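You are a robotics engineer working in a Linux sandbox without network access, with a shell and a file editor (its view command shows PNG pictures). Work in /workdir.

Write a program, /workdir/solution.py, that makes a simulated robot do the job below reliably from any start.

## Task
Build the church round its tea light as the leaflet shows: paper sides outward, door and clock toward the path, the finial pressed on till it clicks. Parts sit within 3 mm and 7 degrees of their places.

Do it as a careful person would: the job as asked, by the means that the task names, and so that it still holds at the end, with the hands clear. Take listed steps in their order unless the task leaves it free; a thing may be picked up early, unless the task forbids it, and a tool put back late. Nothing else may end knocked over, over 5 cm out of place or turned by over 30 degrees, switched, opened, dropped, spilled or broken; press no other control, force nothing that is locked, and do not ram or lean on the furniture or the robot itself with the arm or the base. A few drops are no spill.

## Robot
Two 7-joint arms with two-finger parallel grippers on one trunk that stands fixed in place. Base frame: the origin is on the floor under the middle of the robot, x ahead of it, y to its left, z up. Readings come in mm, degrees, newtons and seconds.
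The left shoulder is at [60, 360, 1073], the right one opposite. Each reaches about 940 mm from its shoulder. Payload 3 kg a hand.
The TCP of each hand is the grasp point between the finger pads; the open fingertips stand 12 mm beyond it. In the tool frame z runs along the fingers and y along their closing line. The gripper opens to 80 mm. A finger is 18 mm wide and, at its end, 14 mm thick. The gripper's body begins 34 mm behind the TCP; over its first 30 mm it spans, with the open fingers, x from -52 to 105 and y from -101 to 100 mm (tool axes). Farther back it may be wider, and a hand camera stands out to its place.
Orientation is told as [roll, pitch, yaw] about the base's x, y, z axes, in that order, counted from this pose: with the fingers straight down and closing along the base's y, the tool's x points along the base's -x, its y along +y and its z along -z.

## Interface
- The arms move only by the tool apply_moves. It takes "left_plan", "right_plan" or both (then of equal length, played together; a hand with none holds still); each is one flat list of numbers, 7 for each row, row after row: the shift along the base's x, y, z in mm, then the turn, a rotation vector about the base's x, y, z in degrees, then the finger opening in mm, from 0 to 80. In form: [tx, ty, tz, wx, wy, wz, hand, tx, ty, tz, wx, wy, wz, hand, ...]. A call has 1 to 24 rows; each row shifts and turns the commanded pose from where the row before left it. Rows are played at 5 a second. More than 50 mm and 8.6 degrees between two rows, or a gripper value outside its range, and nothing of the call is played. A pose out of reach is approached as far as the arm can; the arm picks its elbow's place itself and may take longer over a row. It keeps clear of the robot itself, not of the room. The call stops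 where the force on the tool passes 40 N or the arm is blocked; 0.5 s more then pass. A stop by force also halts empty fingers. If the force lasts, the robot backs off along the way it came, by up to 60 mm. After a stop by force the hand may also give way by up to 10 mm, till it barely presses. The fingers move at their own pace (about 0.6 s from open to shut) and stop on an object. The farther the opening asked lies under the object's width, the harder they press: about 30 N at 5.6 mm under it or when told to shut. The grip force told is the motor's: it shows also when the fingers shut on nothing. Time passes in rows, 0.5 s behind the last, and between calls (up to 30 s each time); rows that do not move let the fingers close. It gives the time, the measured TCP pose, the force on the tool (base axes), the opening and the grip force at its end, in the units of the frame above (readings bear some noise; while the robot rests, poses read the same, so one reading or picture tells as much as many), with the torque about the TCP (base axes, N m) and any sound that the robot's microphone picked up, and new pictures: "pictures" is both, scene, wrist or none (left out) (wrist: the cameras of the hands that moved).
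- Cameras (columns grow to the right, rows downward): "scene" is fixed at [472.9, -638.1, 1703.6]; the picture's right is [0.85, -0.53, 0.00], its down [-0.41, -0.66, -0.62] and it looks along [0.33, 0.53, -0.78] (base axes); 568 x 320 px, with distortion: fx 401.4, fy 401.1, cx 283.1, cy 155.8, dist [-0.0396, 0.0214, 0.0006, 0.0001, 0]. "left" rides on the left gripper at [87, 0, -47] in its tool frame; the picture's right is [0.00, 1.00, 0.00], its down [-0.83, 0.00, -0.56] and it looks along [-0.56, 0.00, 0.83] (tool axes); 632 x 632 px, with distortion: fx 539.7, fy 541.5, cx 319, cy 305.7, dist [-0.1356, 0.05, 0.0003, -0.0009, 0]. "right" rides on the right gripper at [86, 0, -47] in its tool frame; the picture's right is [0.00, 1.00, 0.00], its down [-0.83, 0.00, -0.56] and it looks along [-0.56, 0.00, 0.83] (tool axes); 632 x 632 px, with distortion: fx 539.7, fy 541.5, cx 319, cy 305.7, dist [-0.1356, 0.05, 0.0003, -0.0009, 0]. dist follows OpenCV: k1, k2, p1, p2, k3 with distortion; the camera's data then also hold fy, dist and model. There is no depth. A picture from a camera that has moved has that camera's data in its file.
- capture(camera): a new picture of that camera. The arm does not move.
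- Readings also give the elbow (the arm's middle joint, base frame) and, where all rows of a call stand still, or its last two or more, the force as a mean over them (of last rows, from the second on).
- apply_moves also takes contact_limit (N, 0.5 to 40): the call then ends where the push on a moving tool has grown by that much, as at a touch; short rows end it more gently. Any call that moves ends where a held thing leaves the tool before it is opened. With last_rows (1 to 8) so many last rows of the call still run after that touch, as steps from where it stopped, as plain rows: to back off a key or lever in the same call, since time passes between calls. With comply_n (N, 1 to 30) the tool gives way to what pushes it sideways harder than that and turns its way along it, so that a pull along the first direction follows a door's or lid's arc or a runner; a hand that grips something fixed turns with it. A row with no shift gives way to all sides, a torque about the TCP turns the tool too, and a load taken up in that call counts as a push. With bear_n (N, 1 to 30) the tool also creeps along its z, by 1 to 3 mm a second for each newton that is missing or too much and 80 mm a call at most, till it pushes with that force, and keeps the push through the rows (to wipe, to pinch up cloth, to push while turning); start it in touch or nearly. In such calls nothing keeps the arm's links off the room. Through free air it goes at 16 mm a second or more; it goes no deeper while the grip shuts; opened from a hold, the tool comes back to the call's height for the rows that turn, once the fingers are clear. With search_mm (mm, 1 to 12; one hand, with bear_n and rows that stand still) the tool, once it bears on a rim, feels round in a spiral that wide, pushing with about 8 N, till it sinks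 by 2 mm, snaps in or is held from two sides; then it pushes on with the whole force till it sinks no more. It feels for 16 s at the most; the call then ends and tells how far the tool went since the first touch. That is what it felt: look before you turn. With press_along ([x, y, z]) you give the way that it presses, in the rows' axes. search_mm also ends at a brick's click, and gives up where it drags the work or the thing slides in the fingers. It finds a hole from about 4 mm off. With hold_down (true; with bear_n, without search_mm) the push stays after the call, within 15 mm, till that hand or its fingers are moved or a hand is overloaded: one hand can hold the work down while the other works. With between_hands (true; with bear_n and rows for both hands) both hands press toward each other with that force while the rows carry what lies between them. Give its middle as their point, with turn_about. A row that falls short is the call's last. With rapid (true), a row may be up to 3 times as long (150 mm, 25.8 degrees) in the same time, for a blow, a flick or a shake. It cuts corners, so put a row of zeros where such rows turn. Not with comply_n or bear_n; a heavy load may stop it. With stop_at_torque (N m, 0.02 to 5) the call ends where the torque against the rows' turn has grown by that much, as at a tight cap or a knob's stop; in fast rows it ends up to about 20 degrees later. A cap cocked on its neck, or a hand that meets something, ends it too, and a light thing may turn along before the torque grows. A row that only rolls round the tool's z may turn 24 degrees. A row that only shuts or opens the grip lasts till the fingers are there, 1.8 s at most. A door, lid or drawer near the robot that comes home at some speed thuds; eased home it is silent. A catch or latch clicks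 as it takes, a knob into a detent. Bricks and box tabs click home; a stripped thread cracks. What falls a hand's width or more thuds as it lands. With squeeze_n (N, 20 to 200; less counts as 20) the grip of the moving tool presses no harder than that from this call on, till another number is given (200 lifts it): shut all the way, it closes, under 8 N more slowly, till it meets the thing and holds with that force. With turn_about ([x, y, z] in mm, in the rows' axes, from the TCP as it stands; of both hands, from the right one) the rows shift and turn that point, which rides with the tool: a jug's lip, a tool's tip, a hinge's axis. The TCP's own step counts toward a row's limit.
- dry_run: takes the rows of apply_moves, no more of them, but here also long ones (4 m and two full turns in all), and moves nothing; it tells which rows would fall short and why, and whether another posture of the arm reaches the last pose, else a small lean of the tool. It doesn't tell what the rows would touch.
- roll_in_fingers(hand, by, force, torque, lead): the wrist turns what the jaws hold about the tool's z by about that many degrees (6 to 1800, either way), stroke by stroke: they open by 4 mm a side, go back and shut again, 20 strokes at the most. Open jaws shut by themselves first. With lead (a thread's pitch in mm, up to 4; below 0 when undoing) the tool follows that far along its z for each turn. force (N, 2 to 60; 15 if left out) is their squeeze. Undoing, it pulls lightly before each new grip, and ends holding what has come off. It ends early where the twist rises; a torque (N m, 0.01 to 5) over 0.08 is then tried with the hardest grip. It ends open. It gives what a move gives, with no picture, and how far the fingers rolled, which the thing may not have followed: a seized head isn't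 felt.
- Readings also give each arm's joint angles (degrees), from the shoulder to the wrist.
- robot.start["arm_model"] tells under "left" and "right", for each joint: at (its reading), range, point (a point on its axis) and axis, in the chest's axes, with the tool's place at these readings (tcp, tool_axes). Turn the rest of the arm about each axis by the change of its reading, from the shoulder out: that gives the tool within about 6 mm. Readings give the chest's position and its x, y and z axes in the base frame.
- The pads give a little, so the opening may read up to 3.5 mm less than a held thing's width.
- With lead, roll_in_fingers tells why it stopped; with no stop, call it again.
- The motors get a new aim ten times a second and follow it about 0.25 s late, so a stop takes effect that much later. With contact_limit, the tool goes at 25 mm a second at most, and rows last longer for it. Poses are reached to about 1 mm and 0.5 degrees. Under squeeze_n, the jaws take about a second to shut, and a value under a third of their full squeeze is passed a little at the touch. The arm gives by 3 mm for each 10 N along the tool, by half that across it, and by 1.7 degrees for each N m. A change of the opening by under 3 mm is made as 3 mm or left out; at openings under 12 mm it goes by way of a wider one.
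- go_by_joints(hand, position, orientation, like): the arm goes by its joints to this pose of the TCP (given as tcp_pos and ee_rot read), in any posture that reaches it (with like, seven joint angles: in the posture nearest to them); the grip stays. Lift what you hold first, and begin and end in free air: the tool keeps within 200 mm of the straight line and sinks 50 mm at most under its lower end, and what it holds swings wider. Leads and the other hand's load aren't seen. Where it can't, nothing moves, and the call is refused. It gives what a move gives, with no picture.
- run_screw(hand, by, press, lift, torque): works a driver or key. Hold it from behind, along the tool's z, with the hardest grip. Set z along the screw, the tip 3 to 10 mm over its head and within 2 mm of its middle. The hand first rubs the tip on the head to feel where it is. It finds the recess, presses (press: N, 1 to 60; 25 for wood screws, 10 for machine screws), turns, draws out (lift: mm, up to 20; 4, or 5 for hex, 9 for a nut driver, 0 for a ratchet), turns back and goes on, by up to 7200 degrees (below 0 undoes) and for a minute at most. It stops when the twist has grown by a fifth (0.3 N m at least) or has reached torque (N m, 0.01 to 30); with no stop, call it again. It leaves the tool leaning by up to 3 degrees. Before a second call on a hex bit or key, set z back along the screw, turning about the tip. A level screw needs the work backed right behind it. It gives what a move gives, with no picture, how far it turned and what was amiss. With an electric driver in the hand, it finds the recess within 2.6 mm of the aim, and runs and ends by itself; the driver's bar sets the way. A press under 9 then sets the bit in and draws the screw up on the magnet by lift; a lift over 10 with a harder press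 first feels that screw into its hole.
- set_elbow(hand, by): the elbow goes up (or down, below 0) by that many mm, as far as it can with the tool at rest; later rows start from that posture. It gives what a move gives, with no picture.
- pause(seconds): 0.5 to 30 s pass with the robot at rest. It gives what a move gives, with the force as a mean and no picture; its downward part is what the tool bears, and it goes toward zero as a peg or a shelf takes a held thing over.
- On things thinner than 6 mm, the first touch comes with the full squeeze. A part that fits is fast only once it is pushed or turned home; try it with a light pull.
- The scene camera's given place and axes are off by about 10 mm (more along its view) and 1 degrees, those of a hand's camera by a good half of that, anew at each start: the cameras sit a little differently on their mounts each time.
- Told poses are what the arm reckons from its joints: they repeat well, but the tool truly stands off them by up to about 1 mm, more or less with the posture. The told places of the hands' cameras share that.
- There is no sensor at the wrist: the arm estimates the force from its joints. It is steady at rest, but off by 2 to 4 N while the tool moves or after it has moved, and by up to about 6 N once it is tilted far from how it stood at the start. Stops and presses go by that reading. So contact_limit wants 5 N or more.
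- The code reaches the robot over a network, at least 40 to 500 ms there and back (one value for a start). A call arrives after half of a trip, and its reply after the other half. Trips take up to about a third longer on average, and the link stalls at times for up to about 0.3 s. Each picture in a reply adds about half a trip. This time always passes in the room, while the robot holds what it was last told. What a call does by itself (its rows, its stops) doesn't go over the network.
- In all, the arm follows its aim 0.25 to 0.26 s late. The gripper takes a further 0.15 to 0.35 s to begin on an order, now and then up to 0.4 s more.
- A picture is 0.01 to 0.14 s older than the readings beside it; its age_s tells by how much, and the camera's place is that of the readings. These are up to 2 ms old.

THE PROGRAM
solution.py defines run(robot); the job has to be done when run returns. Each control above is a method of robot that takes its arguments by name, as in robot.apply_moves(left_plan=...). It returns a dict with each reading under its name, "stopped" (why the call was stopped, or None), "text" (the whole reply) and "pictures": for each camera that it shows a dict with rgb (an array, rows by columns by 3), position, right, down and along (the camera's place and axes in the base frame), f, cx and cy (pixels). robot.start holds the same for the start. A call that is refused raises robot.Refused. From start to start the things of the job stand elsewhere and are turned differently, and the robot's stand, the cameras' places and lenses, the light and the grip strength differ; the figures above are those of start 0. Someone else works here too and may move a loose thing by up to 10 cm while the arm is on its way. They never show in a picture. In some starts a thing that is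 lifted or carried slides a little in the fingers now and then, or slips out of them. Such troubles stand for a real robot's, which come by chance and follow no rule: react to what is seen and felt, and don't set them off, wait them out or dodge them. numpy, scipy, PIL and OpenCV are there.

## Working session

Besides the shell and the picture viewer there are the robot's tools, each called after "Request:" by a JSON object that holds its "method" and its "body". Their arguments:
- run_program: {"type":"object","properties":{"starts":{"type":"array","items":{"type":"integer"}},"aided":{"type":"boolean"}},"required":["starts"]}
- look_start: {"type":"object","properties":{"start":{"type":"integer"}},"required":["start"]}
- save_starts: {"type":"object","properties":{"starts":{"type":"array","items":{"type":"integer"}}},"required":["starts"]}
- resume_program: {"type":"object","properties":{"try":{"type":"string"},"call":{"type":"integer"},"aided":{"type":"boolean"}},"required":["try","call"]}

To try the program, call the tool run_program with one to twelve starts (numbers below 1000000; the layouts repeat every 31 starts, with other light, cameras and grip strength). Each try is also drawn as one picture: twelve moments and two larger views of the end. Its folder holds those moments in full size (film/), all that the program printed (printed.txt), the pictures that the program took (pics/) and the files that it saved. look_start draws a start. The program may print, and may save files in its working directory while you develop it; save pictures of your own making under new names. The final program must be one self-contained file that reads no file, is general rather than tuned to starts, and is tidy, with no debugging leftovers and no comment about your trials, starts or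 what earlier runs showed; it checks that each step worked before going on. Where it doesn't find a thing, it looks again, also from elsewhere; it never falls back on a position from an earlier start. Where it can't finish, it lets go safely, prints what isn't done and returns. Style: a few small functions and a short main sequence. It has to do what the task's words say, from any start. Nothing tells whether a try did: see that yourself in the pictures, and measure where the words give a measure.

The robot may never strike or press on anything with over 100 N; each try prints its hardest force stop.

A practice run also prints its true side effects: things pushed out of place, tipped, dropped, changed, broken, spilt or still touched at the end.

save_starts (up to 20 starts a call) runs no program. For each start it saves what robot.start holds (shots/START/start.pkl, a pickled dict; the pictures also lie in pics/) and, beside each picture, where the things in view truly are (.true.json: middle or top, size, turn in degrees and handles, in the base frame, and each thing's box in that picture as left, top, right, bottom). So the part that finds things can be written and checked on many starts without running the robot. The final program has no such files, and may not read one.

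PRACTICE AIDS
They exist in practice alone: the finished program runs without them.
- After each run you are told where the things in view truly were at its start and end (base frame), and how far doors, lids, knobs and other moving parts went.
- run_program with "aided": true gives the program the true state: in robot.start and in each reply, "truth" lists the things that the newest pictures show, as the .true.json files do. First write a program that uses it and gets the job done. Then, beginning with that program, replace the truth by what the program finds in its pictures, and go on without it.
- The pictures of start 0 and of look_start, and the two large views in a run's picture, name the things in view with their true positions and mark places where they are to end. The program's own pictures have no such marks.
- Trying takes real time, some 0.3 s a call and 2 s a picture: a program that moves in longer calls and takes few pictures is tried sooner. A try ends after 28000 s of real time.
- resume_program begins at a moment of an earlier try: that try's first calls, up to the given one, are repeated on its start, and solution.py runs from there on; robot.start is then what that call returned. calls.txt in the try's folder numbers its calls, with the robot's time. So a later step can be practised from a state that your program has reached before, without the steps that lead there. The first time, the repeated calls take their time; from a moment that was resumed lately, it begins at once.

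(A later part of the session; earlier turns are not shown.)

```bash
cd /workdir && sed -n 1010,1480p solution.py
```

```text
    """Tool poses on a part. The wrist leans away from the camera for a positive tilt, and out shifts it that way."""
    return [Grip(pose((0, y, 0), yaw=yaw) @ pose((np.copysign(out, tilt), 0, height), pitch=tilt) @ DOWN,
                 width, cost + (tilt / 60) ** 2) for yaw in yaws for tilt in tilts]


def corner_grips(width, outline, inset, yaws=(0,)):
    """Grips from all sides on two like faces, with the TCP inset from the corners of their outline."""
    corners = np.array([(x, 0, z) for x, z in outline], float)
    outs = unit(unit(corners - np.roll(corners, 1, 0)) + unit(corners - np.roll(corners, -1, 0)))
    tools = [pose(corner - inset * out, pitch=np.degrees(np.arctan2(out[0], out[2])) + tilt) @ DOWN
             for corner, out in zip(corners, outs) for tilt in (-45, -22, 0, 22, 45)]
    return [Grip(pose(yaw=yaw) @ tool @ turn, width, 1) for yaw in yaws for tool in tools for turn in HALF_TURNS]


def edge_grips(width, lines):
    """Grips across two edges of a wall that lies on either face, along lines given by a point and a slope."""
    sides = [pose((x, 0, z), pitch=-slope) @ pose(roll=roll) @ pose(yaw=yaw)
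             for x, z, slope in lines for roll in (-90, 90) for yaw in (-90, 90)]
    tools = [pose((0, 0, 12 * np.cos(np.radians(tilt)) + 9 * np.sin(np.radians(abs(tilt))) - 2), pitch=tilt) @ DOWN
             for tilt in (0, -20, 20, -35, 35, -50, 50, -62, 62)]
    return [Grip(side @ tool, width, 1) for side in sides for tool in tools]


EDGE_GRIPS = {WALL: edge_grips(66, [(x, 33, 90) for x in (-30, 0, 30)]),
              BLUE_GABLE: edge_grips(70.4, [(-14.7, 91.2, 22.5), (14.7, 91.2, -22.5)])}
EDGE_GRIPS[DOOR_GABLE] = EDGE_GRIPS[BLUE_GABLE]
RESCUE_GRIPS = {WALL: corner_grips(6, OBLONG, 14), BLUE_GABLE: corner_grips(6, GABLE, 14),
                DOOR_GABLE: corner_grips(6, GABLE, 14), ROOF: [], TEA_LIGHT: corner_grips(38, oblong(9, 0, 18), 2),
                CLOCK: corner_grips(34, oblong(17, 0, 30), 6, (0, 90)), BELFRY: corner_grips(34, oblong(17, 0, 40), 6),
                SPIRE: corner_grips(34, oblong(17, 0, 16.6), 7), FINIAL: corner_grips(19, oblong(7, 12, 24), 0),
                TREE: corner_grips(36, oblong(6, 24, 46), 0)}


class Thing:
    """Something on the table. Its pose T is None while it is unknown or in a hand; on is what it rides on.
    A part goes depth deep into its seat, a pose on the base, which is measured on the thing named anchor.
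    Tips are the angles by which it leans once it has fallen over. It is cramped where no usual grip will do,
    and unsure while it is not known which of its sides is the front."""

    def __init__(self, name, shape, turns=1, grips=(), seat=None, depth=8, anchor="base", tips=()):
        self.name, self.shape, self.grips, self.tips = name, shape, grips, tips
        self.seat, self.depth, self.anchor = seat, depth, anchor
        self.turns = np.array([pose(yaw=360 * i / turns) for i in range(turns)])
        self.alike = 4 if shape is CLOCK else turns
        self.flat = shape in (WALL, BLUE_GABLE, DOOR_GABLE)
        self.cramped, self.unsure = False, False
        self.T, self.on, self.last, self.lost, self.done, self.misses = None, None, None, False, False, 0

    @property
    def middle(self):
        """Where its middle was last."""
        return carry(self.last, self.shape.middle)

    def laid(self, turn):
        """An orientation, placed so that the thing rests on the level 0 with its middle over the origin."""
        return pose(-np.r_[carry(turn, self.shape.middle)[:2], carry(turn, self.shape.corners)[:, 2].min()]) @ turn

    def falls(self, yaw):
        """The orientations in which it may come down, from a yaw on. A wall may also have sunk into a slot."""
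        tips = [pose(pitch=tip) for tip in (0, *self.tips)]
        if self.flat:
            tips = [pose(roll=roll) @ tip for tip in tips for roll in (0, -25, 25, -55, 55)]
            tips += [pose(roll=roll) for roll in (-90, -72, 72, 90)] + [pose(pitch=-20), pose(pitch=20)]
            tips += [pose((0, 0, -12), pitch=pitch) for pitch in (0, -20, 20, -90, 90)]
        return [pose(yaw=yaw + step) @ tip
                for tip in tips for step in range(0, 360 if lean(tip) else 360 // self.alike, 15)]

    def grips_at(self, T):
        """The grips to choose from when it lies at T."""
        if self.flat and abs(T[2, 1]) > 0.68:
            return EDGE_GRIPS[self.shape]
        return self.grips + (RESCUE_GRIPS[self.shape] if self.cramped or (self.flat and lean(T) > 8) else [])

    @property
    def spare(self):
        """The room that each open finger keeps from it."""
        return 4 if self.cramped else 5 if self.flat else 8


def kit():
    """The parts in the leaflet's order."""
    two, four, tilts, steep = (0, 180), (0, 90, 180, 270), (0, -15, 15, -30, 30, 45), (-45, -60, 60, -75, 75, -90, 90)
    light = grips(38, 21.5, (0,)) + grips(38, 23, tilts[1:]) + grips(38, 12, steep + (-120, 120), out=2, cost=2)
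    wall = (grips(6, 57, (0, -15, 15), two) + grips(6, 61, (-30, 30), two, 27.5) + grips(6, 60, (-40, 40), two, 24)
            + grips(6, 60, (50,), two, 21))
    gable = grips(6, 98, tilts[:5], two) + grips(6, 92, (-45, -38, 38, 45, 52, 60), two, 10)
    clock = grips(34, 19, tilts, four) + grips(34, 19, steep, four, 3, cost=1)
    belfry = grips(34, 38, tilts) + grips(34, 33, steep, out=3, cost=1)
    spire = (grips(34, 17, (-30, 30, 35, 40, 45), out=9)
             + grips(34, 16, (-62, -75, 77, -90, 90, -107, 107), out=4, cost=1))
    finial = grips(19, 18, (-90, -75, -60, -45, -20, 20, 45), out=6.5)
    tree = grips(36, 48, (-35, 35), out=3) + grips(36, 44, (-40, 40, -45, 45, 50)) + grips(36, 38, steep[1:], cost=2)
    return [
        Thing("tea light", TEA_LIGHT, 24, light, pose((0, 0, 13)), tips=(90, 136)),
        Thing("first window wall", WALL, 1, wall, pose((48, 0, 20), yaw=90), 62, tips=(-90, 90)),
        Thing("second window wall", WALL, 1, wall, pose((-48, 0, 20), yaw=-90), 62, tips=(-90, 90)),
        Thing("blue window gable", BLUE_GABLE, 1, gable, pose((0, 52, 20), yaw=180), 62, tips=(-90, 90, -135, 135)),
        Thing("red door gable", DOOR_GABLE, 1, gable, pose((0, -52, 20)), 62, tips=(-90, 90, -135, 135)),
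        Thing("roof", ROOF, 1, grips(34, 75, tilts, (90, 270), y=STUB), pose((0, 0, 85)), 12),
        Thing("clock block", CLOCK, 1, clock, pose((0, STUB, 168)), anchor="roof", tips=(90,)),
        Thing("belfry", BELFRY, 4, belfry, pose((0, STUB, 198)), anchor="clock block", tips=(90,)),
        Thing("spire", SPIRE, 4, spire, pose((0, STUB, 238)), anchor="belfry", tips=(107,)),
        Thing("finial", FINIAL, 24, finial, pose((0, STUB, 293)), anchor="spire", tips=(94,)),
        Thing("first tree", TREE, 24, tree, pose((98, -30, 13)), tips=(71,)),
        Thing("second tree", TREE, 24, tree, pose((-98, -30, 13)), tips=(71,))]


class Bench:
    """The arms, and all that is known of the table."""

    def __init__(self, robot):
        self.arms = [Arm(robot, "right"), Arm(robot, "left")]
        self.parts, self.base, self.holder = kit(), Thing("base", BASE), Thing("wall holder", HOLDER)
        self.things = [self.base, self.holder] + self.parts
        self.table, self.lookouts, self.places, self.snags, self.clicked = 1000.0, {}, [], [], False

    def named(self, name):
        return next(thing for thing in self.things if thing.name == name)

    def other(self, arm):
        return self.arms[arm is self.arms[0]]

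    def standing(self, *but):
        return [(thing.shape, thing.T) for thing in self.things if thing.T is not None and thing not in but]

    def around(self, *but):
        """All that may hide something in a picture."""
        return self.standing(*but) + [(arm.load.shape, arm.tool @ arm.hold) for arm in self.arms if arm.load]

    def riders(self, thing):
        return [rider for rider in self.things if rider.on is thing and rider.T is not None]

    def whole(self, thing):
        """A thing's shape with all that rides on it. At first the holder is taken to be full."""
        if thing is self.holder and thing.T is None:
            return HOLDER.bearing([(WALL, pose((0, y, 6))) for y in SLOTS])
        return thing.shape.bearing([(rider.shape, inv(thing.T) @ rider.T) for rider in self.riders(thing)])

    def room(self, *but):
        return Room(self.table, self.standing(*but), self.snags)

    def airspace(self):
        """The room for travel, in which the whole table counts as crowded with things of unknown place."""
        return Room(self.table + 125, self.standing())

    def shift(self, thing, T):
        """Note a thing's new pose; what rides on it goes along."""
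        for rider in self.riders(thing):
            rider.T = rider.last = T @ inv(thing.T) @ rider.T
        thing.T, thing.last, thing.lost = T, T, False


# ---------------------------------------------------------------- moving about and looking

LOOKOUT = pose((560, 0, 1300), pitch=8) @ DOWN
EYE = np.array([[87.0, 0, -47]])


def posture_of(arm, tool):
    return arm.chain.solve(tool[None])[0][0]


def swing_over(arm, room, posture, opening=None):
    """Go up till the hand is clear, set the fingers, swing over, and come down into the posture."""
    above = clearing(arm, room, arm.joints)[0][2, 3] - arm.chain.forward(arm.joints[None])[0][0, 2, 3]
    if above > 1:
        arm.go(raised(arm.aim, above))
    if opening is not None:
        arm.set_grip(opening)
    for step in route(arm, room, clearing(arm, room, posture)[1]):
        arm.swing(step)
    goal = arm.chain.forward(posture[None])[0][0]
    if gap(arm.tool, goal)[0] > 4:
        arm.descend(goal)


def park(bench, arm):
    if not arm.parked:
        swing_over(arm, bench.airspace(), posture_of(arm, pose((330, arm.side * 520, 1300)) @ DOWN))
        arm.parked = True


def travel(bench, arm, posture, opening=None):
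    """Bring one arm into a posture, with the other one out of its way."""
    park(bench, bench.other(arm))
    arm.parked = False
    swing_over(arm, bench.airspace(), posture, opening)


def look_along(bench, bearing):
    """The picture from high up along a bearing, in degrees from straight ahead."""
    if bearing not in bench.lookouts:
        arm = bench.arms[bearing > 0]
        travel(bench, arm, posture_of(arm, pose(yaw=bearing) @ LOOKOUT))
        bench.lookouts[bearing] = arm.look()
    return bench.lookouts[bearing]


def sights(point, distance, tilts=(0, -25, 25), yaws=range(0, 360, 20)):
    """Tool poses from which the hand's camera looks at a point."""
    back = pose((0.56 * distance - 87, 0, 47 - 0.83 * distance))
    return np.array([pose(point, 0, tilt, yaw) @ DOWN @ back for tilt in tilts for yaw in yaws])


def look_at(bench, point, distance, worth):
    """A picture of a point, from the place in reach that the function worth rates best; none if there is none."""
    tools, room, options = sights(point, distance), bench.airspace(), []
    worths = np.array([worth(eye) for eye in spread(tools, EYE)[:, 0]])
    for arm in (arm for arm in bench.arms if arm.calibrated):
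        cost, postures = rate(arm, room, tools, 80, 0)
        cost += arm.parked + 3 * bool(arm.load) - 6 * worths + np.where(room.blocks(arm, postures, 12), np.inf, 0)
        options.append((cost.min(), arm, postures[cost.argmin()]))
    cost, arm, posture = min(options, key=first)
    if cost == np.inf:
        return []
    travel(bench, arm, posture, None if arm.load else 80)
    return [arm.look()]


def look_from(bench, side, point, distance):
    return look_at(bench, point, distance, lambda eye: unit(eye - point) @ unit(side))


def slant(point):
    """The side from which the robot sees a point at half a right angle."""
    return UP - unit(point * [1, 1, 0])


# ---------------------------------------------------------------- the survey

TIP = np.array([10.0, 0, 3])


def find_base(bench):
    for bearing in (-8, -28, -48, -68, 8, 28, 48, 68):
        view = look_along(bench, bearing)
        middle = view.ground([view.centre], 900)[0]
        for level in (0, 30, -30, 60, -60):
            for merit, T in find([view], BASE, UPRIGHT, 1, middle + level * UP, 300, [], 1, rise=15):
                if merit > 0.6 and view.inside(view.project(T[None, :3, 3]), 130)[0]:
                    bench.base.T, bench.table = T, T[2, 3]
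                    return
    raise Trouble("the church's base is nowhere to be seen")


def find_leaflets(bench, views):
    """Note the boards that stand behind the work, leaning away from the robot."""
    centre = bench.base.T[:3, 3]
    bench.things = [thing for thing in bench.things if thing.shape is not LEAFLET]
    for merit, T in find(views, LEAFLET, UPRIGHT, 1, centre, 700, bench.standing(), 5, 1):
        away = unit(T[:2, 3] - centre[:2]) + unit(T[:2, 3])
        if merit > 0.48 and T[:2, 1] @ unit(away) > 0.7:
            bench.things.append(Thing("leaflet", LEAFLET))
            bench.things[-1].T = T


def base_in(view, T):
    """The base's pose in the frame of a camera that has not been measured yet."""
    pivot, twists = pose(BASE.middle), grid((25, 25, 20, 0, 0, 3), (2.5, 2.5, 4, 1, 1, 1.5))
    starts = search([view], BASE, [T], pivot, twists, 3)
    T, share = best_fit([view], BASE, starts, pivot, (3, 3, 3, 1, 1, 1), (), (8, 6, 4, 3, 2, 2))
    return inv(view.camera) @ T


def tips_in(view, opening):
    """The point between the fingertips in the camera's frame, and the share of their edges that was found."""
    shape, view.blinds = tip_shape(opening), []
    start = search([view], shape, [view.tool], pose(TIP), grid((2, 2, 2, 0, 0, 0), 0.25), 1.5, (), 1)[0]
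    T, share = fit([view], shape, start, pose(TIP), (3, 3, 3, 0.2, 0.2, 0.2), (), (4, 3, 2, 2))
    return carry(inv(view.camera) @ T, TIP), share


def adjust_mount(bench, arm, views, bases, tips):
    """Set the camera's mount and the base's pose so that all that was seen agrees; False if it cannot."""
    def unpack(x):
        return arm.mount @ twist(x[:6]), bench.base.T @ twist(np.r_[x[6:9], 0, 0, x[9]])

    def misses(x):
        mount, T = unpack(x)
        rows = [untwist(inv(T) @ view.tool @ mount @ seen) * [1, 1, 1, 3, 3, 3] for view, seen in zip(views, bases)]
        rows += [2 * (carry(mount, tip) - TIP) for tip in tips]
        return np.concatenate(rows + [x[:6] / 30, [x[8] * bench.other(arm).calibrated]])

    result = least_squares(misses, np.zeros(10), loss="soft_l1")
    if abs(result.fun[:-7]).max() > 3:
        return False
    arm.mount[:], bench.base.T = unpack(result.x)
    bench.table = bench.base.T[2, 3]
    return True


def calibrate(bench, arm):
    """Measure how the hand's camera sits on its mount, on the base from several sides and on the fingertips."""
    tools = sights(bench.base.T[:3, 3] + 40 * UP, 280)
    cost, postures = rate(arm, bench.airspace(), tools, 80, 0)
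    if (cost < 2).sum() < 6:
        return
    chosen, views = [cost.argmin()], []
    for _ in range(3):
        novelty = np.min([np.linalg.norm((tools - tools[i])[:, :3, :3] * [1, 0, 3], axis=(1, 2)) for i in chosen], 0)
        chosen.append(np.where(cost < 2, novelty - 0.3 * cost, -9).argmax())
    for i in sorted(chosen, key=lambda i: postures[i, 6]):
        travel(bench, arm, postures[i], None if views else 44)
        views.append(arm.look())
    bases = [base_in(view, bench.base.T) for view in views]
    if adjust_mount(bench, arm, views, bases, []):
        tips = [tips_in(view, arm.opening) for view in views]
        adjust_mount(bench, arm, views, bases, [tip for tip, share in tips if share > 0.6])
        arm.calibrated = True


def identify(bench, thing, poses, views):
    """Among poses of a painted part, the one at which its painting shows, else one that is not ruled out."""
    others, mark, thing.unsure = bench.around(thing), thing.shape.marks[-1], False
    for attempt in range(6):
        scores = [painted(views, thing.shape, T, others) for T in poses]
        left = [T for T, score in zip(poses, scores) if not 0 <= score < 0.15]
        if max(scores) > 0.38 or len(left) < 2:
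            return left[0] if len(left) == 1 else poses[np.argmax(scores)]
        T = sorted(left, key=lambda T: -T[:2, 1] @ T[:2, 3])[attempt % len(left)]
        views = views + look_at(bench, carry(T, mark.middle), 240 + 25 * attempt, lambda eye: unhidden(
            eye, facing(eye, thing.shape, T), others).sum() / len(thing.shape.dots[mark.paint]))
    if thing.flat:
        raise Trouble(f"the front of the {thing.name} is not to be seen")
    thing.unsure = True
    return left[0]


def empty_slots(bench, thing):
    taken = [carry(inv(bench.holder.T) @ T, shape.middle) for shape, T in bench.standing(thing, bench.holder)]
    free = [slot for slot in SLOTS if all(abs(x) > 60 or abs(y - slot) > 16 for x, y, _ in taken)]
    return [bench.holder.T @ pose((0, slot, 6)) @ turn for slot in free for turn in HALF_TURNS]


def seek(bench, thing, views, centre, radius, least):
    """Find a thing in pictures with a least merit, near a point or, for a wall, in the holder."""
    others = bench.around(thing, *bench.riders(thing))
    if thing.flat:
        slot = identify(bench, thing, empty_slots(bench, thing), views)
        near = best_views(views, carry(slot, thing.shape.middle), others)
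        merit, T = locate(near, thing.shape, [slot], others, (4, 0, 0, 0, 0, 0), (2, 0.3, 0.3, 0.01, 0.01, 0.3))
        along = (inv(slot) @ T)[0, 3]
        found = [(merit, slot @ pose((along if abs(along) > 2 else 0, 0, 0)))]
    else:
        rests = [thing.laid(pose(pitch=94))] * (thing.shape is FINIAL) + UPRIGHT
        found = find(views, bench.whole(thing), rests, thing.alike, np.r_[centre[:2], bench.table], radius, others, 9)
        found = [(merit, T) for merit, T in found if apart(thing.shape, T, others)]
    merit, T = found[0] if found else (0, None)
    if merit < (0.45 if thing.flat or thing is bench.holder else least):
        thing.last = T if merit > 0.45 else thing.last
        return False
    if thing.shape is CLOCK:
        T = identify(bench, thing, [T @ pose(yaw=yaw) for yaw in (0, 90, 180, 270)], views)
    bench.shift(thing, T)
    thing.on = bench.holder if thing.flat else None
    return True


def round_base(bench):
    places = [(330, 0), (-330, 0), (250, 170), (-250, 170), (450, 100), (-450, 100), (250, -70), (-250, -70)]
    return [carry(bench.base.T, (x, y, 0)) for x, y in places]


def hunt(bench, thing):
    """Look for a thing that stands as the kit was laid out: where it was last, then all round the base."""
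    points = round_base(bench)
    if thing.flat or thing.last is not None:
        last = np.r_[(bench.holder if thing.flat else thing).middle[:2], bench.table]
        points = [last] * 2 + sorted(points, key=lambda point: np.linalg.norm(point - last))[:0 if thing.flat else 8]
    for i, point in enumerate(points):
        views = look_from(bench, slant(point) if i % 2 else UP, point, 390)
        if views and seek(bench, thing, views, point, 260, 0.58):
            return
    raise Trouble(f"the {thing.name} is nowhere to be seen")


def look_round(bench, point, distance, bearings):
    """Pictures of a point from several sides, counted in degrees from the robot's."""
    return [view for yaw in bearings for view in look_from(bench, carry(pose(yaw=yaw), slant(point)), point, distance)]


def take_stock(bench, views, *but):
    """Count those loose parts as lost that are not where the pictures should show them."""
    for part in bench.parts:
        if part.T is not None and part.on is None and not part.lost and part not in but:
            near, others = [view for view in views if gap(view.camera, part.T)[0] < 520], bench.around(part)
            shown = min(1, likeness(near, part.shape, part.T, others)[2] / 0.4)
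            if shown > (0.99 if part.shape is TREE else 0.35):
                merit = locate(near, part.shape, [part.T], others, (4, 4, 0, 0, 0, 3))[0] / shown
                part.lost = merit < (0.27 if part.shape is TREE else 0.52) * 0.85 ** part.misses
                part.misses += part.lost


def retrieve(bench, part):
    """Look for a part that may have fallen and lie anyhow: where it was last, round there, then all round the base."""
    last, turns = np.r_[part.middle[:2], bench.table], part.falls(heading(bench.holder.T))
    ring = sorted(np.array(circle(200, 0, count=6)) + last, key=lambda point: -point[0])
    for point in [last] + ring + round_base(bench):
        views = look_round(bench, point + 15 * UP, 350, (-80, 0, 80))
        take_stock(bench, views)
        astray = [other for other in bench.parts if other.lost]
        room, others = bench.room(*astray), bench.around(*astray)
        merit, T = rummage(views, part.shape, turns, point, 140, room, others) if views else (0, None)
        if merit > (0.42 if part.shape is TREE else 0.55):
            point = carry(T, part.shape.middle)
            views = best_views(views, point, others, 2) + look_round(bench, point, 260, (-45, 130))
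            merit, T = rummage(views, part.shape, turns, point, 22, room, others)
            if merit > (0.55 if part.shape is TREE else 0.8 if part.flat else 0.7):
                fronts = [T @ pose(yaw=yaw) for yaw in range(0, 360, 180 if part.flat else 90)]
                bench.shift(part, identify(bench, part, fronts, views) if part.shape.marks else T)
                part.on = None
                return
    raise Trouble(f"the {part.name} is nowhere to be seen", weight=5)


def survey(bench):
    """Find the base, measure both cameras on it, and find all the rest."""
    for arm in bench.arms:
        arm.go(raised(arm.tool, LOOKOUT[2, 3] - arm.tool[2, 3]), 30)
    find_base(bench)
    bearing = np.degrees(np.arctan2(bench.base.T[1, 3], bench.base.T[0, 3]))
    views = [look_along(bench, side * b) for side in (-1, 1) for b in range(8, 90, 20) if abs(side * b - bearing) < 38]
    find_leaflets(bench, views)
    for arm in bench.arms[::-1]:
        calibrate(bench, arm)
    if not any(arm.calibrated for arm in bench.arms):
        raise Trouble("no camera could be measured")
    bench.shift(bench.base, bench.base.T)
    find_leaflets(bench, views)
    order = [HOLDER, WALL, DOOR_GABLE, BLUE_GABLE, ROOF, SPIRE, BELFRY, TEA_LIGHT, FINIAL, CLOCK, TREE]
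    for thing in sorted([bench.holder] + bench.parts, key=lambda thing: order.index(thing.shape)):
        if not seek(bench, thing, views, bench.base.T[:3, 3], 540, 0.65):
            hunt(bench, thing)
    bench.places = [part.T[:3, 3] for part in bench.parts]


# ---------------------------------------------------------------- measuring anew


def measure(bench, thing, views, span, rise=0):
    """The best pose of a thing within span of where it was, and how well its edges and its paints show there."""
    shape, pivot, others = thing.shape, level_pivot(thing.shape, thing.T), bench.around(thing)
    if thing is bench.holder:
        shape, others = bench.whole(thing), bench.around(thing, *bench.riders(thing))
    turn = 0 if len(thing.turns) > 4 and lean(thing.T) < 20 else min(2 * span, 40 * span / np.ptp(shape.corners))
    starts = search(views, shape, [thing.T], pivot, grid((span, span, rise, 0, 0, turn), (1, 1, 2, 1, 1, 2)), 2, others)
    T, share = best_fit(views, shape, [thing.T] + starts, pivot, (3, 3, 0.3, 0.01, 0.01, 3), others)
    paint = likeness(views, shape, T, others)[0]
    return T, share, paint


def refit(bench, thing, views, span, least):
    """Measure a thing anew. It is lost if less than a least share of its edges shows; each miss asks for less."""
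    if thing.shape is TREE:
        share, T = locate(views, TREE, [thing.T], bench.around(thing), (span, span, 0, 0, 0, 0))
    else:
        T, share, _ = measure(bench, thing, views, span)
    if share < least * 0.85 ** thing.misses:
        thing.misses += 1
        raise Lost(f"the {thing.name} is not where it was", thing, thing.on or thing)
    bench.shift(thing, T)


def settled(bench, thing, views):
    """Whether a part stands where it was put. Doubt is met with more pictures."""
    middle, seen = carry(thing.T, thing.shape.middle), []
    outward = unit((middle - bench.base.T[:3, 3]) * [1, 1, 0])
    for side in (slant(middle) + outward, UP + outward, None):
        if views:
            for span in (0, 4):
                T, share, paint = measure(bench, thing, views, span, 2 * span)
```

```bash
cd /workdir && sed -n 1480,1960p solution.py
```

```text
                T, share, paint = measure(bench, thing, views, span, 2 * span)
                if share + paint > 1.1 and gap(T, thing.T)[0] < 3.5:
                    return True
                seen.append((share + paint, T))
        views = [] if side is None else look_from(bench, side, middle, 260)
    merit, T = max(seen, key=first, default=(0, thing.T))
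    bench.shift(thing, T)
    thing.lost = merit < 1.1
    return False


# ---------------------------------------------------------------- planning a carry

Pick = collections.namedtuple("Pick", "arm grip start posture")
Put = collections.namedtuple("Put", "end posture seated")
NO_CARRY = (np.inf, None, None)
PICK_RISE = 65
TIPPING = 24


def depth_of(thing, seated):
    return thing.depth if seated else 12 * thing.flat


def picks(bench, room, thing, start):
    """All ways to take a part that stands at a pose, by arm: their costs and the picks."""
    choice, found = thing.grips_at(start), {}
    for arm in (arm for arm in bench.arms if arm.calibrated):
        options = zip(choice, *grasp_options(arm, room, choice, start @ thing.turns, thing.spare, PICK_RISE))
        found[arm] = [(cost + grip.cost, Pick(arm, grip, tool @ inv(grip.pose), posture))
                      for grip, cost, tool, posture in options if cost < np.inf]
    return {arm: options for arm, options in found.items() if options}


def best_carry(room, thing, ways, end, seated):
    """The easiest of the ways to take a part that also brings it to a pose: its cost, the pick and the put."""
    best = NO_CARRY
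    for arm, options in ways.items():
        costs, plans = zip(*options)
        choice, rise = [plan.grip for plan in plans], depth_of(thing, seated) + 15
        puts, tools, postures = grasp_options(arm, room, choice, end @ thing.turns, 3.5, rise)
        i = (puts + costs).argmin()
        best = min(best, (puts[i] + costs[i], plans[i], Put(tools[i] @ inv(choice[i].pose), postures[i], seated)),
                   key=first)
    return best


def stands(bench, room, thing, tip):
    """Free places where a part can be put, leaning by the angle tip: for a wall in the holder, else where
    the kit lay or on the base."""
    if thing.flat:
        rest = thing.laid(pose(pitch=tip)) @ pose((0, 0, 16 * (tip != 0 and thing.shape is not WALL)))
        return [slot @ rest for slot in empty_slots(bench, thing)]
    places = [(a + b) / 2 for a in bench.places for b in bench.places if np.linalg.norm(a - b) < 200]
    places = list({tuple(np.rint(place[:2] / 35)): np.r_[place[:2], bench.table] for place in places}.values())
    places += [carry(bench.base.T, (x, y, 20)) for x in (-98, 98) for y in (20, 50) if tip == 0]
    back = unit(np.cross(thing.last[:3, 2], UP)) * (lean(thing.last) - tip)
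    rest = thing.laid(twist(np.r_[0, 0, 0, back]) @ thing.last)
    yaws = range(0, 360 if tip else 360 // len(thing.turns), 45)
    poses = np.array([pose(place, yaw=yaw) @ rest for place in places for yaw in yaws])
    return list(poses[~room.hits(spread(raised(poses, 11), skins(thing.shape.solids, 8)), 14)])


def stand_tips(thing):
    """The angles at which a part may be put down. One that lay can be laid again or, if squat, left to tip upright."""
    if lean(thing.last) < 40:
        return (0,)
    return (0, *thing.tips[:1 + thing.flat]) + (TIPPING,) * (thing.shape in (TEA_LIGHT, CLOCK, BELFRY))


def awkwardness(bench, thing, points):
    """How hard it is to grip at points: for the things that tower near them, and for being far from the arms."""
    tops = np.vstack([carry(T, skins(shape.solids, 8)) for shape, T in bench.standing(thing)])
    steep = [max((tops[:, 2] - bench.table) / (np.hypot(*(tops - point)[:, :2].T) + 20)) for point in points]
    far = np.min([np.linalg.norm(points - arm.chain.points[0], axis=1) for arm in bench.arms if arm.calibrated], 0)
    return steep + (far - 740).clip(0) / 60


def direct_carry(bench, thing, seat):
    """The carry straight to a part's seat."""
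    room = bench.room(thing)
    return best_carry(room, thing, picks(bench, room, thing, thing.T), seat, True)


def staged_carry(bench, thing, seat):
    """The carry to a stand from which another grip can take the part on to its seat."""
    room, best, followed = bench.room(thing), NO_CARRY, 0
    ways = picks(bench, room, thing, thing.T)
    options = [stand for tip in stand_tips(thing) for stand in stands(bench, room, thing, tip)]
    for tried, stand in enumerate(sorted(options, key=lambda T: gap(T, thing.T)[0] + gap(T, seat)[0])):
        cost, pick_plan, put_plan = best_carry(room, thing, ways, stand, False)
        if cost < best[0]:
            cost += best_carry(room, thing, picks(bench, room, thing, stand), seat, True)[0]
            best, followed = min(best, (cost, pick_plan, put_plan), key=first), followed + 1
        if best[0] < 2 + tried / 2 or followed > 40:
            break
    return best


def easing_carry(bench, thing, _):
    """The carry to a stand where a part leans less or has more room, though the way on is not yet known."""
    room = bench.room(thing)
    ways = picks(bench, room, thing, thing.T)
    options = [thing.T] + [stand for tip in stand_tips(thing) for stand in stands(bench, room, thing, tip)]
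    middles, heads = spread(np.array(options), thing.shape.middle + np.outer((0, 70), UP)).transpose(1, 0, 2)
    badness = (awkwardness(bench, thing, middles) + awkwardness(bench, thing, heads)) / 2
    badness += np.array([lean(T) for T in options]) / 20
    better = [options[i] for i in badness.argsort() if badness[i] < badness[0] - 0.4]
    carries = (best_carry(room, thing, ways, stand, False) for stand in better)
    return next((plan for plan in carries if plan[0] < np.inf), NO_CARRY)


def plan_carry(bench, thing):
    """The next pick and put for a part, if any. It changes places with its like, if that one is easier to bring."""
    twins = [part for part in bench.parts if part.shape is thing.shape and not part.done]
    for cramped in (False, True):
        thing.cramped = cramped
        for planner in [direct_carry] * (not thing.unsure) + [staged_carry] + [easing_carry] * cramped:
            cost, pick_plan, put_plan, twin = min(
                ((*planner(bench, twin, bench.base.T @ thing.seat), twin) for twin in twins), key=first)
            if cost < np.inf:
                thing.T, twin.T, thing.on, twin.on = twin.T, thing.T, twin.on, thing.on
                thing.last, twin.last = twin.last, thing.last
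                return pick_plan, put_plan
    return None


def plan_put(bench, arm, seated):
    """A put for the load as it is held now: into its seat, if that is asked for and in reach, else on a stand."""
    thing, room = arm.load, bench.room()
    for tip in ([None] if seated else []) + list(stand_tips(thing)):
        ends = [bench.base.T @ thing.seat] if tip is None else stands(bench, room, thing, tip)
        ends = (np.reshape(ends, (-1, 1, 4, 4)) @ thing.turns).reshape(-1, 4, 4)
        ends = ends[abs((ends @ inv(arm.hold))[:, 2, 1]) < 0.45]
        cost, postures = rate(arm, room, ends @ inv(arm.hold), arm.opening + 7, depth_of(thing, tip is None) + 15)
        cost += np.linalg.norm(ends[:, :3, 3] - thing.middle, axis=1) / 100
        if cost.min(initial=np.inf) < np.inf:
            return Put(ends[cost.argmin()], postures[cost.argmin()], tip is None)
    raise Trouble("there is no place to put it")


# ---------------------------------------------------------------- holding

SHOW = pose((450, 0, 1290)) @ DOWN


def squared(tool, T, hold):
    """How a part that is seen at T sits in the fingers, which let it differ from hold only in the pads' plane."""
    return twist(untwist(inv(tool) @ T @ inv(hold)) * [1, 0, 1, 0, 1, 0]) @ hold


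def fit_hold(arm, view, span):
    """The hold within span of the known one that best explains a picture, and the share of edges that was found."""
    shape, pivot, starts = arm.load.shape, inv(arm.hold), [arm.tool @ arm.hold]
    fingers = [(hand_shape(round(arm.opening), False), arm.tool)]
    if span:
        guesses = [arm.tool @ twist(step) @ arm.hold for step in grid((span, 0, span, 0, 40, 0), (8, 1, 8, 1, 10, 1))]
        starts += search([view], shape, guesses, pivot, grid((4, 0, 4, 0, 5, 0), (1, 1, 1, 1, 2.5, 1)), 2, fingers, 5)
    T, share = best_fit([view], shape, starts, pivot, (3, 0.5, 3, 0.2, 3, 0.2), fingers)
    return squared(arm.tool, T, arm.hold), share


def watch_hold(arm, view):
    """Follow a slide of the load by the hand's own camera, which sees walls only edge-on and trees not well."""
    thing, edge_on = arm.load, arm.opening < 10
    if thing.shape is TREE:
        return
    hold, share = fit_hold(arm, view, 0)
    if share < 0.62 and not edge_on:
        hold, share = max((hold, share + 0.1), fit_hold(arm, view, 8), key=lambda pair: pair[1])
    off = max(gap(inv(hold), inv(arm.hold)))
    if share < (0.72 * 0.85 ** thing.misses if edge_on else 0.45) or off > (5 if edge_on else 7):
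        thing.misses += edge_on
        raise Trouble("it has slid in the fingers")
    if share > 0.6 and off > 1 and not edge_on:
        arm.hold = hold


def measure_hold(bench, arm):
    """Measure how the load sits in the fingers; a wall or a tree is shown to the other hand's camera.
    Gives whether the hold is still a sure one."""
    watcher = bench.other(arm)
    if watcher.calibrated and (arm.opening < 10 or arm.load.shape is TREE):
        travel(bench, arm, posture_of(arm, SHOW))
        sight = sights(carry(arm.tool @ arm.hold, arm.load.shape.middle), 290, [-50], [-90 * watcher.side])[0]
        watcher.parked = False
        swing_over(watcher, bench.airspace(), posture_of(watcher, sight))
        view = watcher.look()
    else:
        view = arm.look()
    hold, share = fit_hold(arm, view, 24 if arm.load.flat else 16 if arm.load.shape is TREE else 8)
    seen, slide = share > (0.55 if arm.load.flat else 0.4), gap(inv(hold), inv(arm.hold))
    if seen and max(slide) > 1.5:
        arm.hold = hold
    return seen and slide[0] < 10


# ---------------------------------------------------------------- pushing a part that no grip can reach

PUSHERS = np.array([pose(pitch=tilt, yaw=yaw) @ DOWN for tilt in (0, -22, 22, -45, 45) for yaw in range(0, 360, 20)])


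def free_slides(bench, thing, points):
    """The shifts by which a part's points can slide without nearing the table's edge, the most helpful first."""
    known = np.vstack([carry(T, shape.corners) for shape, T in bench.standing()] + bench.places)
    shifts = np.vstack([circle(length, 0) for length in (35, 70, 105)])
    swept = points + np.linspace(0.3, 1, 12)[:, None, None, None] * shifts[:, None]
    free = bench.room(thing).heights(swept, 0).max((0, 2)) < points[:, 2].min() + 4
    free &= Solid([(x, y, z) for x, y, _ in known for z in (0, 2000)]).distance(thing.middle + shifts) < 0
    badness = awkwardness(bench, thing, thing.middle + shifts) + np.linalg.norm(shifts, axis=1) / 300
    return shifts[free][badness[free].argsort()]


def plan_push(bench, thing):
    """The arm, its posture above the start, the tool's start and the shift of the most helpful push."""
    points, room, clear = carry(thing.T, skins(thing.shape.solids, 4)), bench.room(), bench.room(thing)
    fingers = spread(PUSHERS, skins(hand_shape(0, False).solids, 3))
    rise = points[:, 2].min() + 3 - fingers[..., 2].min(1)
    low = fingers[..., 2] + rise[:, None] < points[:, 2].max() + 2
    for shift in free_slides(bench, thing, points):
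        way, tools = unit(shift), PUSHERS.copy()
        back = np.where(low, fingers @ way, -99).max(1) - ((points - thing.middle) @ way).min() + 3
        tips = thing.middle * [1, 1, 0] - np.outer(back, way) + np.outer(rise, UP)
        tools[:, :3, 3] = tips - np.outer(8 * PUSHERS[:, :3, 2] @ np.cross(UP, way), np.cross(UP, way))
        for arm in sorted((arm for arm in bench.arms if arm.calibrated), key=lambda arm: arm.parked):
            cost, postures = rate(arm, room, tools, 0, PICK_RISE)
            for share in (0.33, 0.67, 1):
                cost[cost < np.inf] += rate(arm, clear, pose(share * shift) @ tools[cost < np.inf], 0, 0)[0]
            if cost.min() < np.inf:
                return arm, postures[cost.argmin()], tools[cost.argmin()], shift
    raise Lost("it is out of reach", thing, weight=4)


def push_aside(bench, thing):
    """Slide a part to a freer place with the shut fingers. It then has to be looked for."""
    arm, posture, tool, shift = plan_push(bench, thing)
    travel(bench, arm, posture, 0)
    thing.lost = True
    arm.descend(tool)
    thing.last = pose(shift) @ thing.T
    arm.go(pose(shift) @ tool, 4, contact_limit=8)
    arm.go(pose(-4 * unit(shift)) @ arm.aim)
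    arm.go(backed(arm.aim, PICK_RISE))
    raise Lost("it is out of reach", thing, weight=2)


# ---------------------------------------------------------------- picking and putting

NEAR_MISSES = (0, 2, -2, 4, -4)


def pick(bench, thing, plan):
    """Measure a part from above, take it and lift it."""
    arm, turn, hold, low = plan.arm, inv(thing.T) @ plan.start, inv(plan.grip.pose), carry(thing.T, 25 * UP)
    views = look_from(bench, slant(low), low, 210) if thing.shape is TREE else []
    travel(bench, arm, plan.posture, plan.grip.width + 2 * thing.spare)
    views.append(arm.look())
    refit(bench, bench.holder if thing.on is bench.holder else thing, views, 10, 0.36 if thing.shape is TREE else 0.7)
    take_stock(bench, views, thing)
    if any(part.lost for part in bench.parts):
        raise Trouble("a part has been moved")
    tool = thing.T @ turn @ plan.grip.pose
    if not all(arm.move(backed(tool, height), 5, contact_limit=8) for height in (45, 6, 0)):
        bench.snags.append(tool)
        raise Lost("the fingers met something", thing, thing.on or thing)
    arm.set_grip(0)
    if not -4 < arm.opening - plan.grip.width < 2:
        raise Lost("the fingers did not close on it", thing, thing.on or thing)
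    arm.load, arm.hold = thing, squared(arm.tool, thing.T @ turn, hold)
    thing.T, thing.on = None, None
    arm.go(raised(tool, PICK_RISE), 10)


def push_down(arm, level):
    """Go down gently till the tool is at a level or gets no farther; gives how far short it came to rest."""
    short = np.inf
    for _ in range(4):
        arm.move(raised(arm.aim, level - 2.5 - arm.aim[2, 3]), 3, contact_limit=7)
        before, short = short, arm.tool[2, 3] - level
        if short < 2 or before - short < 0.7:
            break
    return short


def lower(arm, tool, depth):
    """Line the load up over the mouth of its place, feel through that, and go on till it is depth deep;
    gives how far short it came to rest."""
    for height in (9, 6, 4, 3, 3, 3, 3):
        arm.descend(raised(tool, depth + height))
        if height < 5 and np.linalg.norm(((arm.tool - tool) @ arm.hold)[:2, 3]) < 0.45:
            break
    free = arm.push
    for _ in range(16):
        arm.move(raised(arm.aim, -1), 2)
        if arm.tool[2, 3] < tool[2, 3] + depth - 4:
            return push_down(arm, tool[2, 3])
        if arm.push > free + 6.5:
            break
    return max(arm.tool[2, 3] - tool[2, 3], depth - 4)


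def insert(bench, arm, plan):
    """Measure the load's place and lower the load into it, feeling round it on a miss; gives the part's pose."""
    thing, depth = arm.load, depth_of(arm.load, plan.seated)
    anchor = bench.named(thing.anchor) if plan.seated else bench.holder
    place = inv(anchor.T) @ plan.end
    for miss in NEAR_MISSES[:5 if thing.shape is TREE else 3]:
        view = arm.look()
        watch_hold(arm, view)
        refit(bench, anchor, [view], 4, 0.55)
        end = anchor.T @ place
        tool = pose(miss * np.cross(arm.tool[:3, 1], UP)) @ end @ inv(arm.hold)
        short = lower(arm, tool, depth)
        if short < min(5 + depth / 10, depth - 4.5):
            return end
        if short > depth + 2.5:
            break
        arm.go(raised(arm.aim, tool[2, 3] + depth + 15 - arm.aim[2, 3]), 5)
    raise Trouble("it does not go in")


def press(arm, floor, clicks):
    """Push down by small steps till the push is hard, the tool has sunk to the floor, or, which gives True,
    more than so many clicks have been heard."""
    for _ in range(24):
        if arm.clicks > clicks or arm.push > 28 or arm.tool[2, 3] < floor:
            break
        arm.move(raised(arm.aim, -1), 1)
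    arm.move(raised(arm.aim, max(0, arm.push) / 5), 2)
    return arm.clicks > clicks


def let_go(arm):
    arm.load = None
    arm.set_grip(arm.opening + 9)
    arm.go(raised(arm.aim, 45), 10)


def put(bench, arm, plan):
    """Bring the load to its seat or to a stand, let it go, and see that it stands there."""
    thing, end = arm.load, plan.end
    travel(bench, arm, plan.posture)
    clicks = arm.clicks
    if plan.seated or thing.flat:
        end = insert(bench, arm, plan)
    else:
        push_down(arm, (end @ inv(arm.hold))[2, 3] - 2)
    if thing.shape is FINIAL and plan.seated:
        bench.clicked = press(arm, (end @ inv(arm.hold))[2, 3] - 2, clicks)
    bench.shift(thing, end)
    thing.on = bench.base if plan.seated else bench.holder if thing.flat else None
    let_go(arm)
    view = arm.look()
    thing.lost = thing.unsure or abs(lean(end) - TIPPING) < 5
    if plan.seated:
        thing.done = settled(bench, thing, [view])


def press_home(bench, finial):
    """Press the finial on with the shut fingers, their tips or their sides, till it clicks."""
    ways = [pose((0, 6, 42)) @ DOWN] + [pose((0, 6, 40), pitch=tilt) @ DOWN for tilt in (-90, 90)]
    tools, options = (finial.T @ finial.turns[:, None] @ np.array(ways)).reshape(-1, 4, 4), []
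    for arm in (arm for arm in bench.arms if arm.calibrated):
        cost, postures = rate(arm, bench.room(finial), tools, 0, 25)
        options.append((cost.min() + arm.parked, arm, tools[cost.argmin()], postures[cost.argmin()]))
    cost, arm, tool, posture = min(options, key=first)
    if cost == np.inf:
        raise Trouble("its top is out of reach")
    travel(bench, arm, posture, 0)
    clicks = arm.clicks
    arm.move(raised(tool, 1), 2, contact_limit=8)
    bench.clicked = press(arm, tool[2, 3] - 3, clicks)
    arm.go(raised(arm.aim, 25), 10)


# ---------------------------------------------------------------- the job


def back_off(bench):
    """After a mishap, bring the hands up, the empty ones open."""
    for arm in bench.arms:
        if not arm.parked:
            if not arm.load:
                arm.set_grip(max(arm.grip, arm.opening + 10))
            if arm.tool[2, 3] < bench.table + 340:
                arm.move(raised(arm.aim, 30), 10)


def regain(bench, thing):
    """Find a lost thing: a part on its seat, if it was last seen there, else wherever it is."""
    if thing.seat is None:
        return hunt(bench, thing)
    seat = bench.base.T @ thing.seat
    if np.linalg.norm((carry(seat, thing.shape.middle) - thing.middle)[:2]) < 15:
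        bench.shift(thing, seat)
        thing.on, thing.done = bench.base, settled(bench, thing, [])
    if thing.lost:
        retrieve(bench, thing)


def advance(bench, part, mishaps):
    """Take the next step toward having a part in its seat; mishaps counts those with it so far."""
    loaded = [arm for arm in bench.arms if arm.load]
    lost = [thing for thing in bench.things if thing.lost]
    if lost:
        regain(bench, lost[0])
    elif loaded:
        sure = measure_hold(bench, loaded[0]) and not part.unsure
        put(bench, loaded[0], plan_put(bench, loaded[0], sure and loaded[0].load is part and mishaps % 2 == 1))
    elif part.done:
        press_home(bench, part)
    elif plans := plan_carry(bench, part):
        pick_plan, put_plan = plans
        if not put_plan.seated:
            take_stock(bench, look_from(bench, UP, put_plan.end[:3, 3], 400))
        pick(bench, part, pick_plan)
        put(bench, pick_plan.arm, put_plan)
    else:
        push_aside(bench, part)


def undone(bench):
    return [part for part in bench.parts if not part.done or (part.shape is FINIAL and not bench.clicked)]


def build(bench):
    """Seat the parts in their order, trying again after a mishap."""
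    steps, mishaps = collections.Counter(), collections.Counter()
    while undone(bench):
        part = undone(bench)[0]
        steps[part] += 1
        try:
            advance(bench, part, mishaps[part])
        except Trouble as trouble:
            mishaps[part] += trouble.weight
            if mishaps[part] > 9:
                raise Trouble(f"{part.name}: {trouble}") from trouble
            with contextlib.suppress(Lost):
                back_off(bench)
        if steps[part] > 24:
            raise Trouble(f"{part.name}: it does not stay in its place")


def review(bench):
    """Look once more at the finial, which tops all the tower, and at the first tree, and mend what is amiss."""
    for part in bench.named("finial"), bench.named("first tree"):
        part.lost, part.done = True, False
    build(bench)


def set_down(bench, arm):
    """Lay the load down on a free place where the kit lay."""
    room = bench.room()
    tools = np.array([pose(np.r_[place[:2], bench.table + 20]) @ DOWN for place in bench.places])
    cost, postures = rate(arm, room, tools, 80, 130)
    if cost.min() < np.inf:
        travel(bench, arm, postures[cost.argmin()])
        arm.move(tools[cost.argmin()], 3, contact_limit=7)
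        let_go(arm)


def clear_hands(bench):
    for arm in sorted(bench.arms, key=lambda arm: arm.parked):
        with contextlib.suppress(Trouble):
            if arm.load:
                set_down(bench, arm)
    for arm in bench.arms:
        with contextlib.suppress(Trouble):
            park(bench, arm)


def run(robot):
    bench = Bench(robot)
    try:
        survey(bench)
        build(bench)
        review(bench)
    except (Trouble, ValueError, robot.Refused) as trouble:
        print(f"Not done: {', '.join(part.name for part in undone(bench))} ({trouble}).")
    clear_hands(bench)
```

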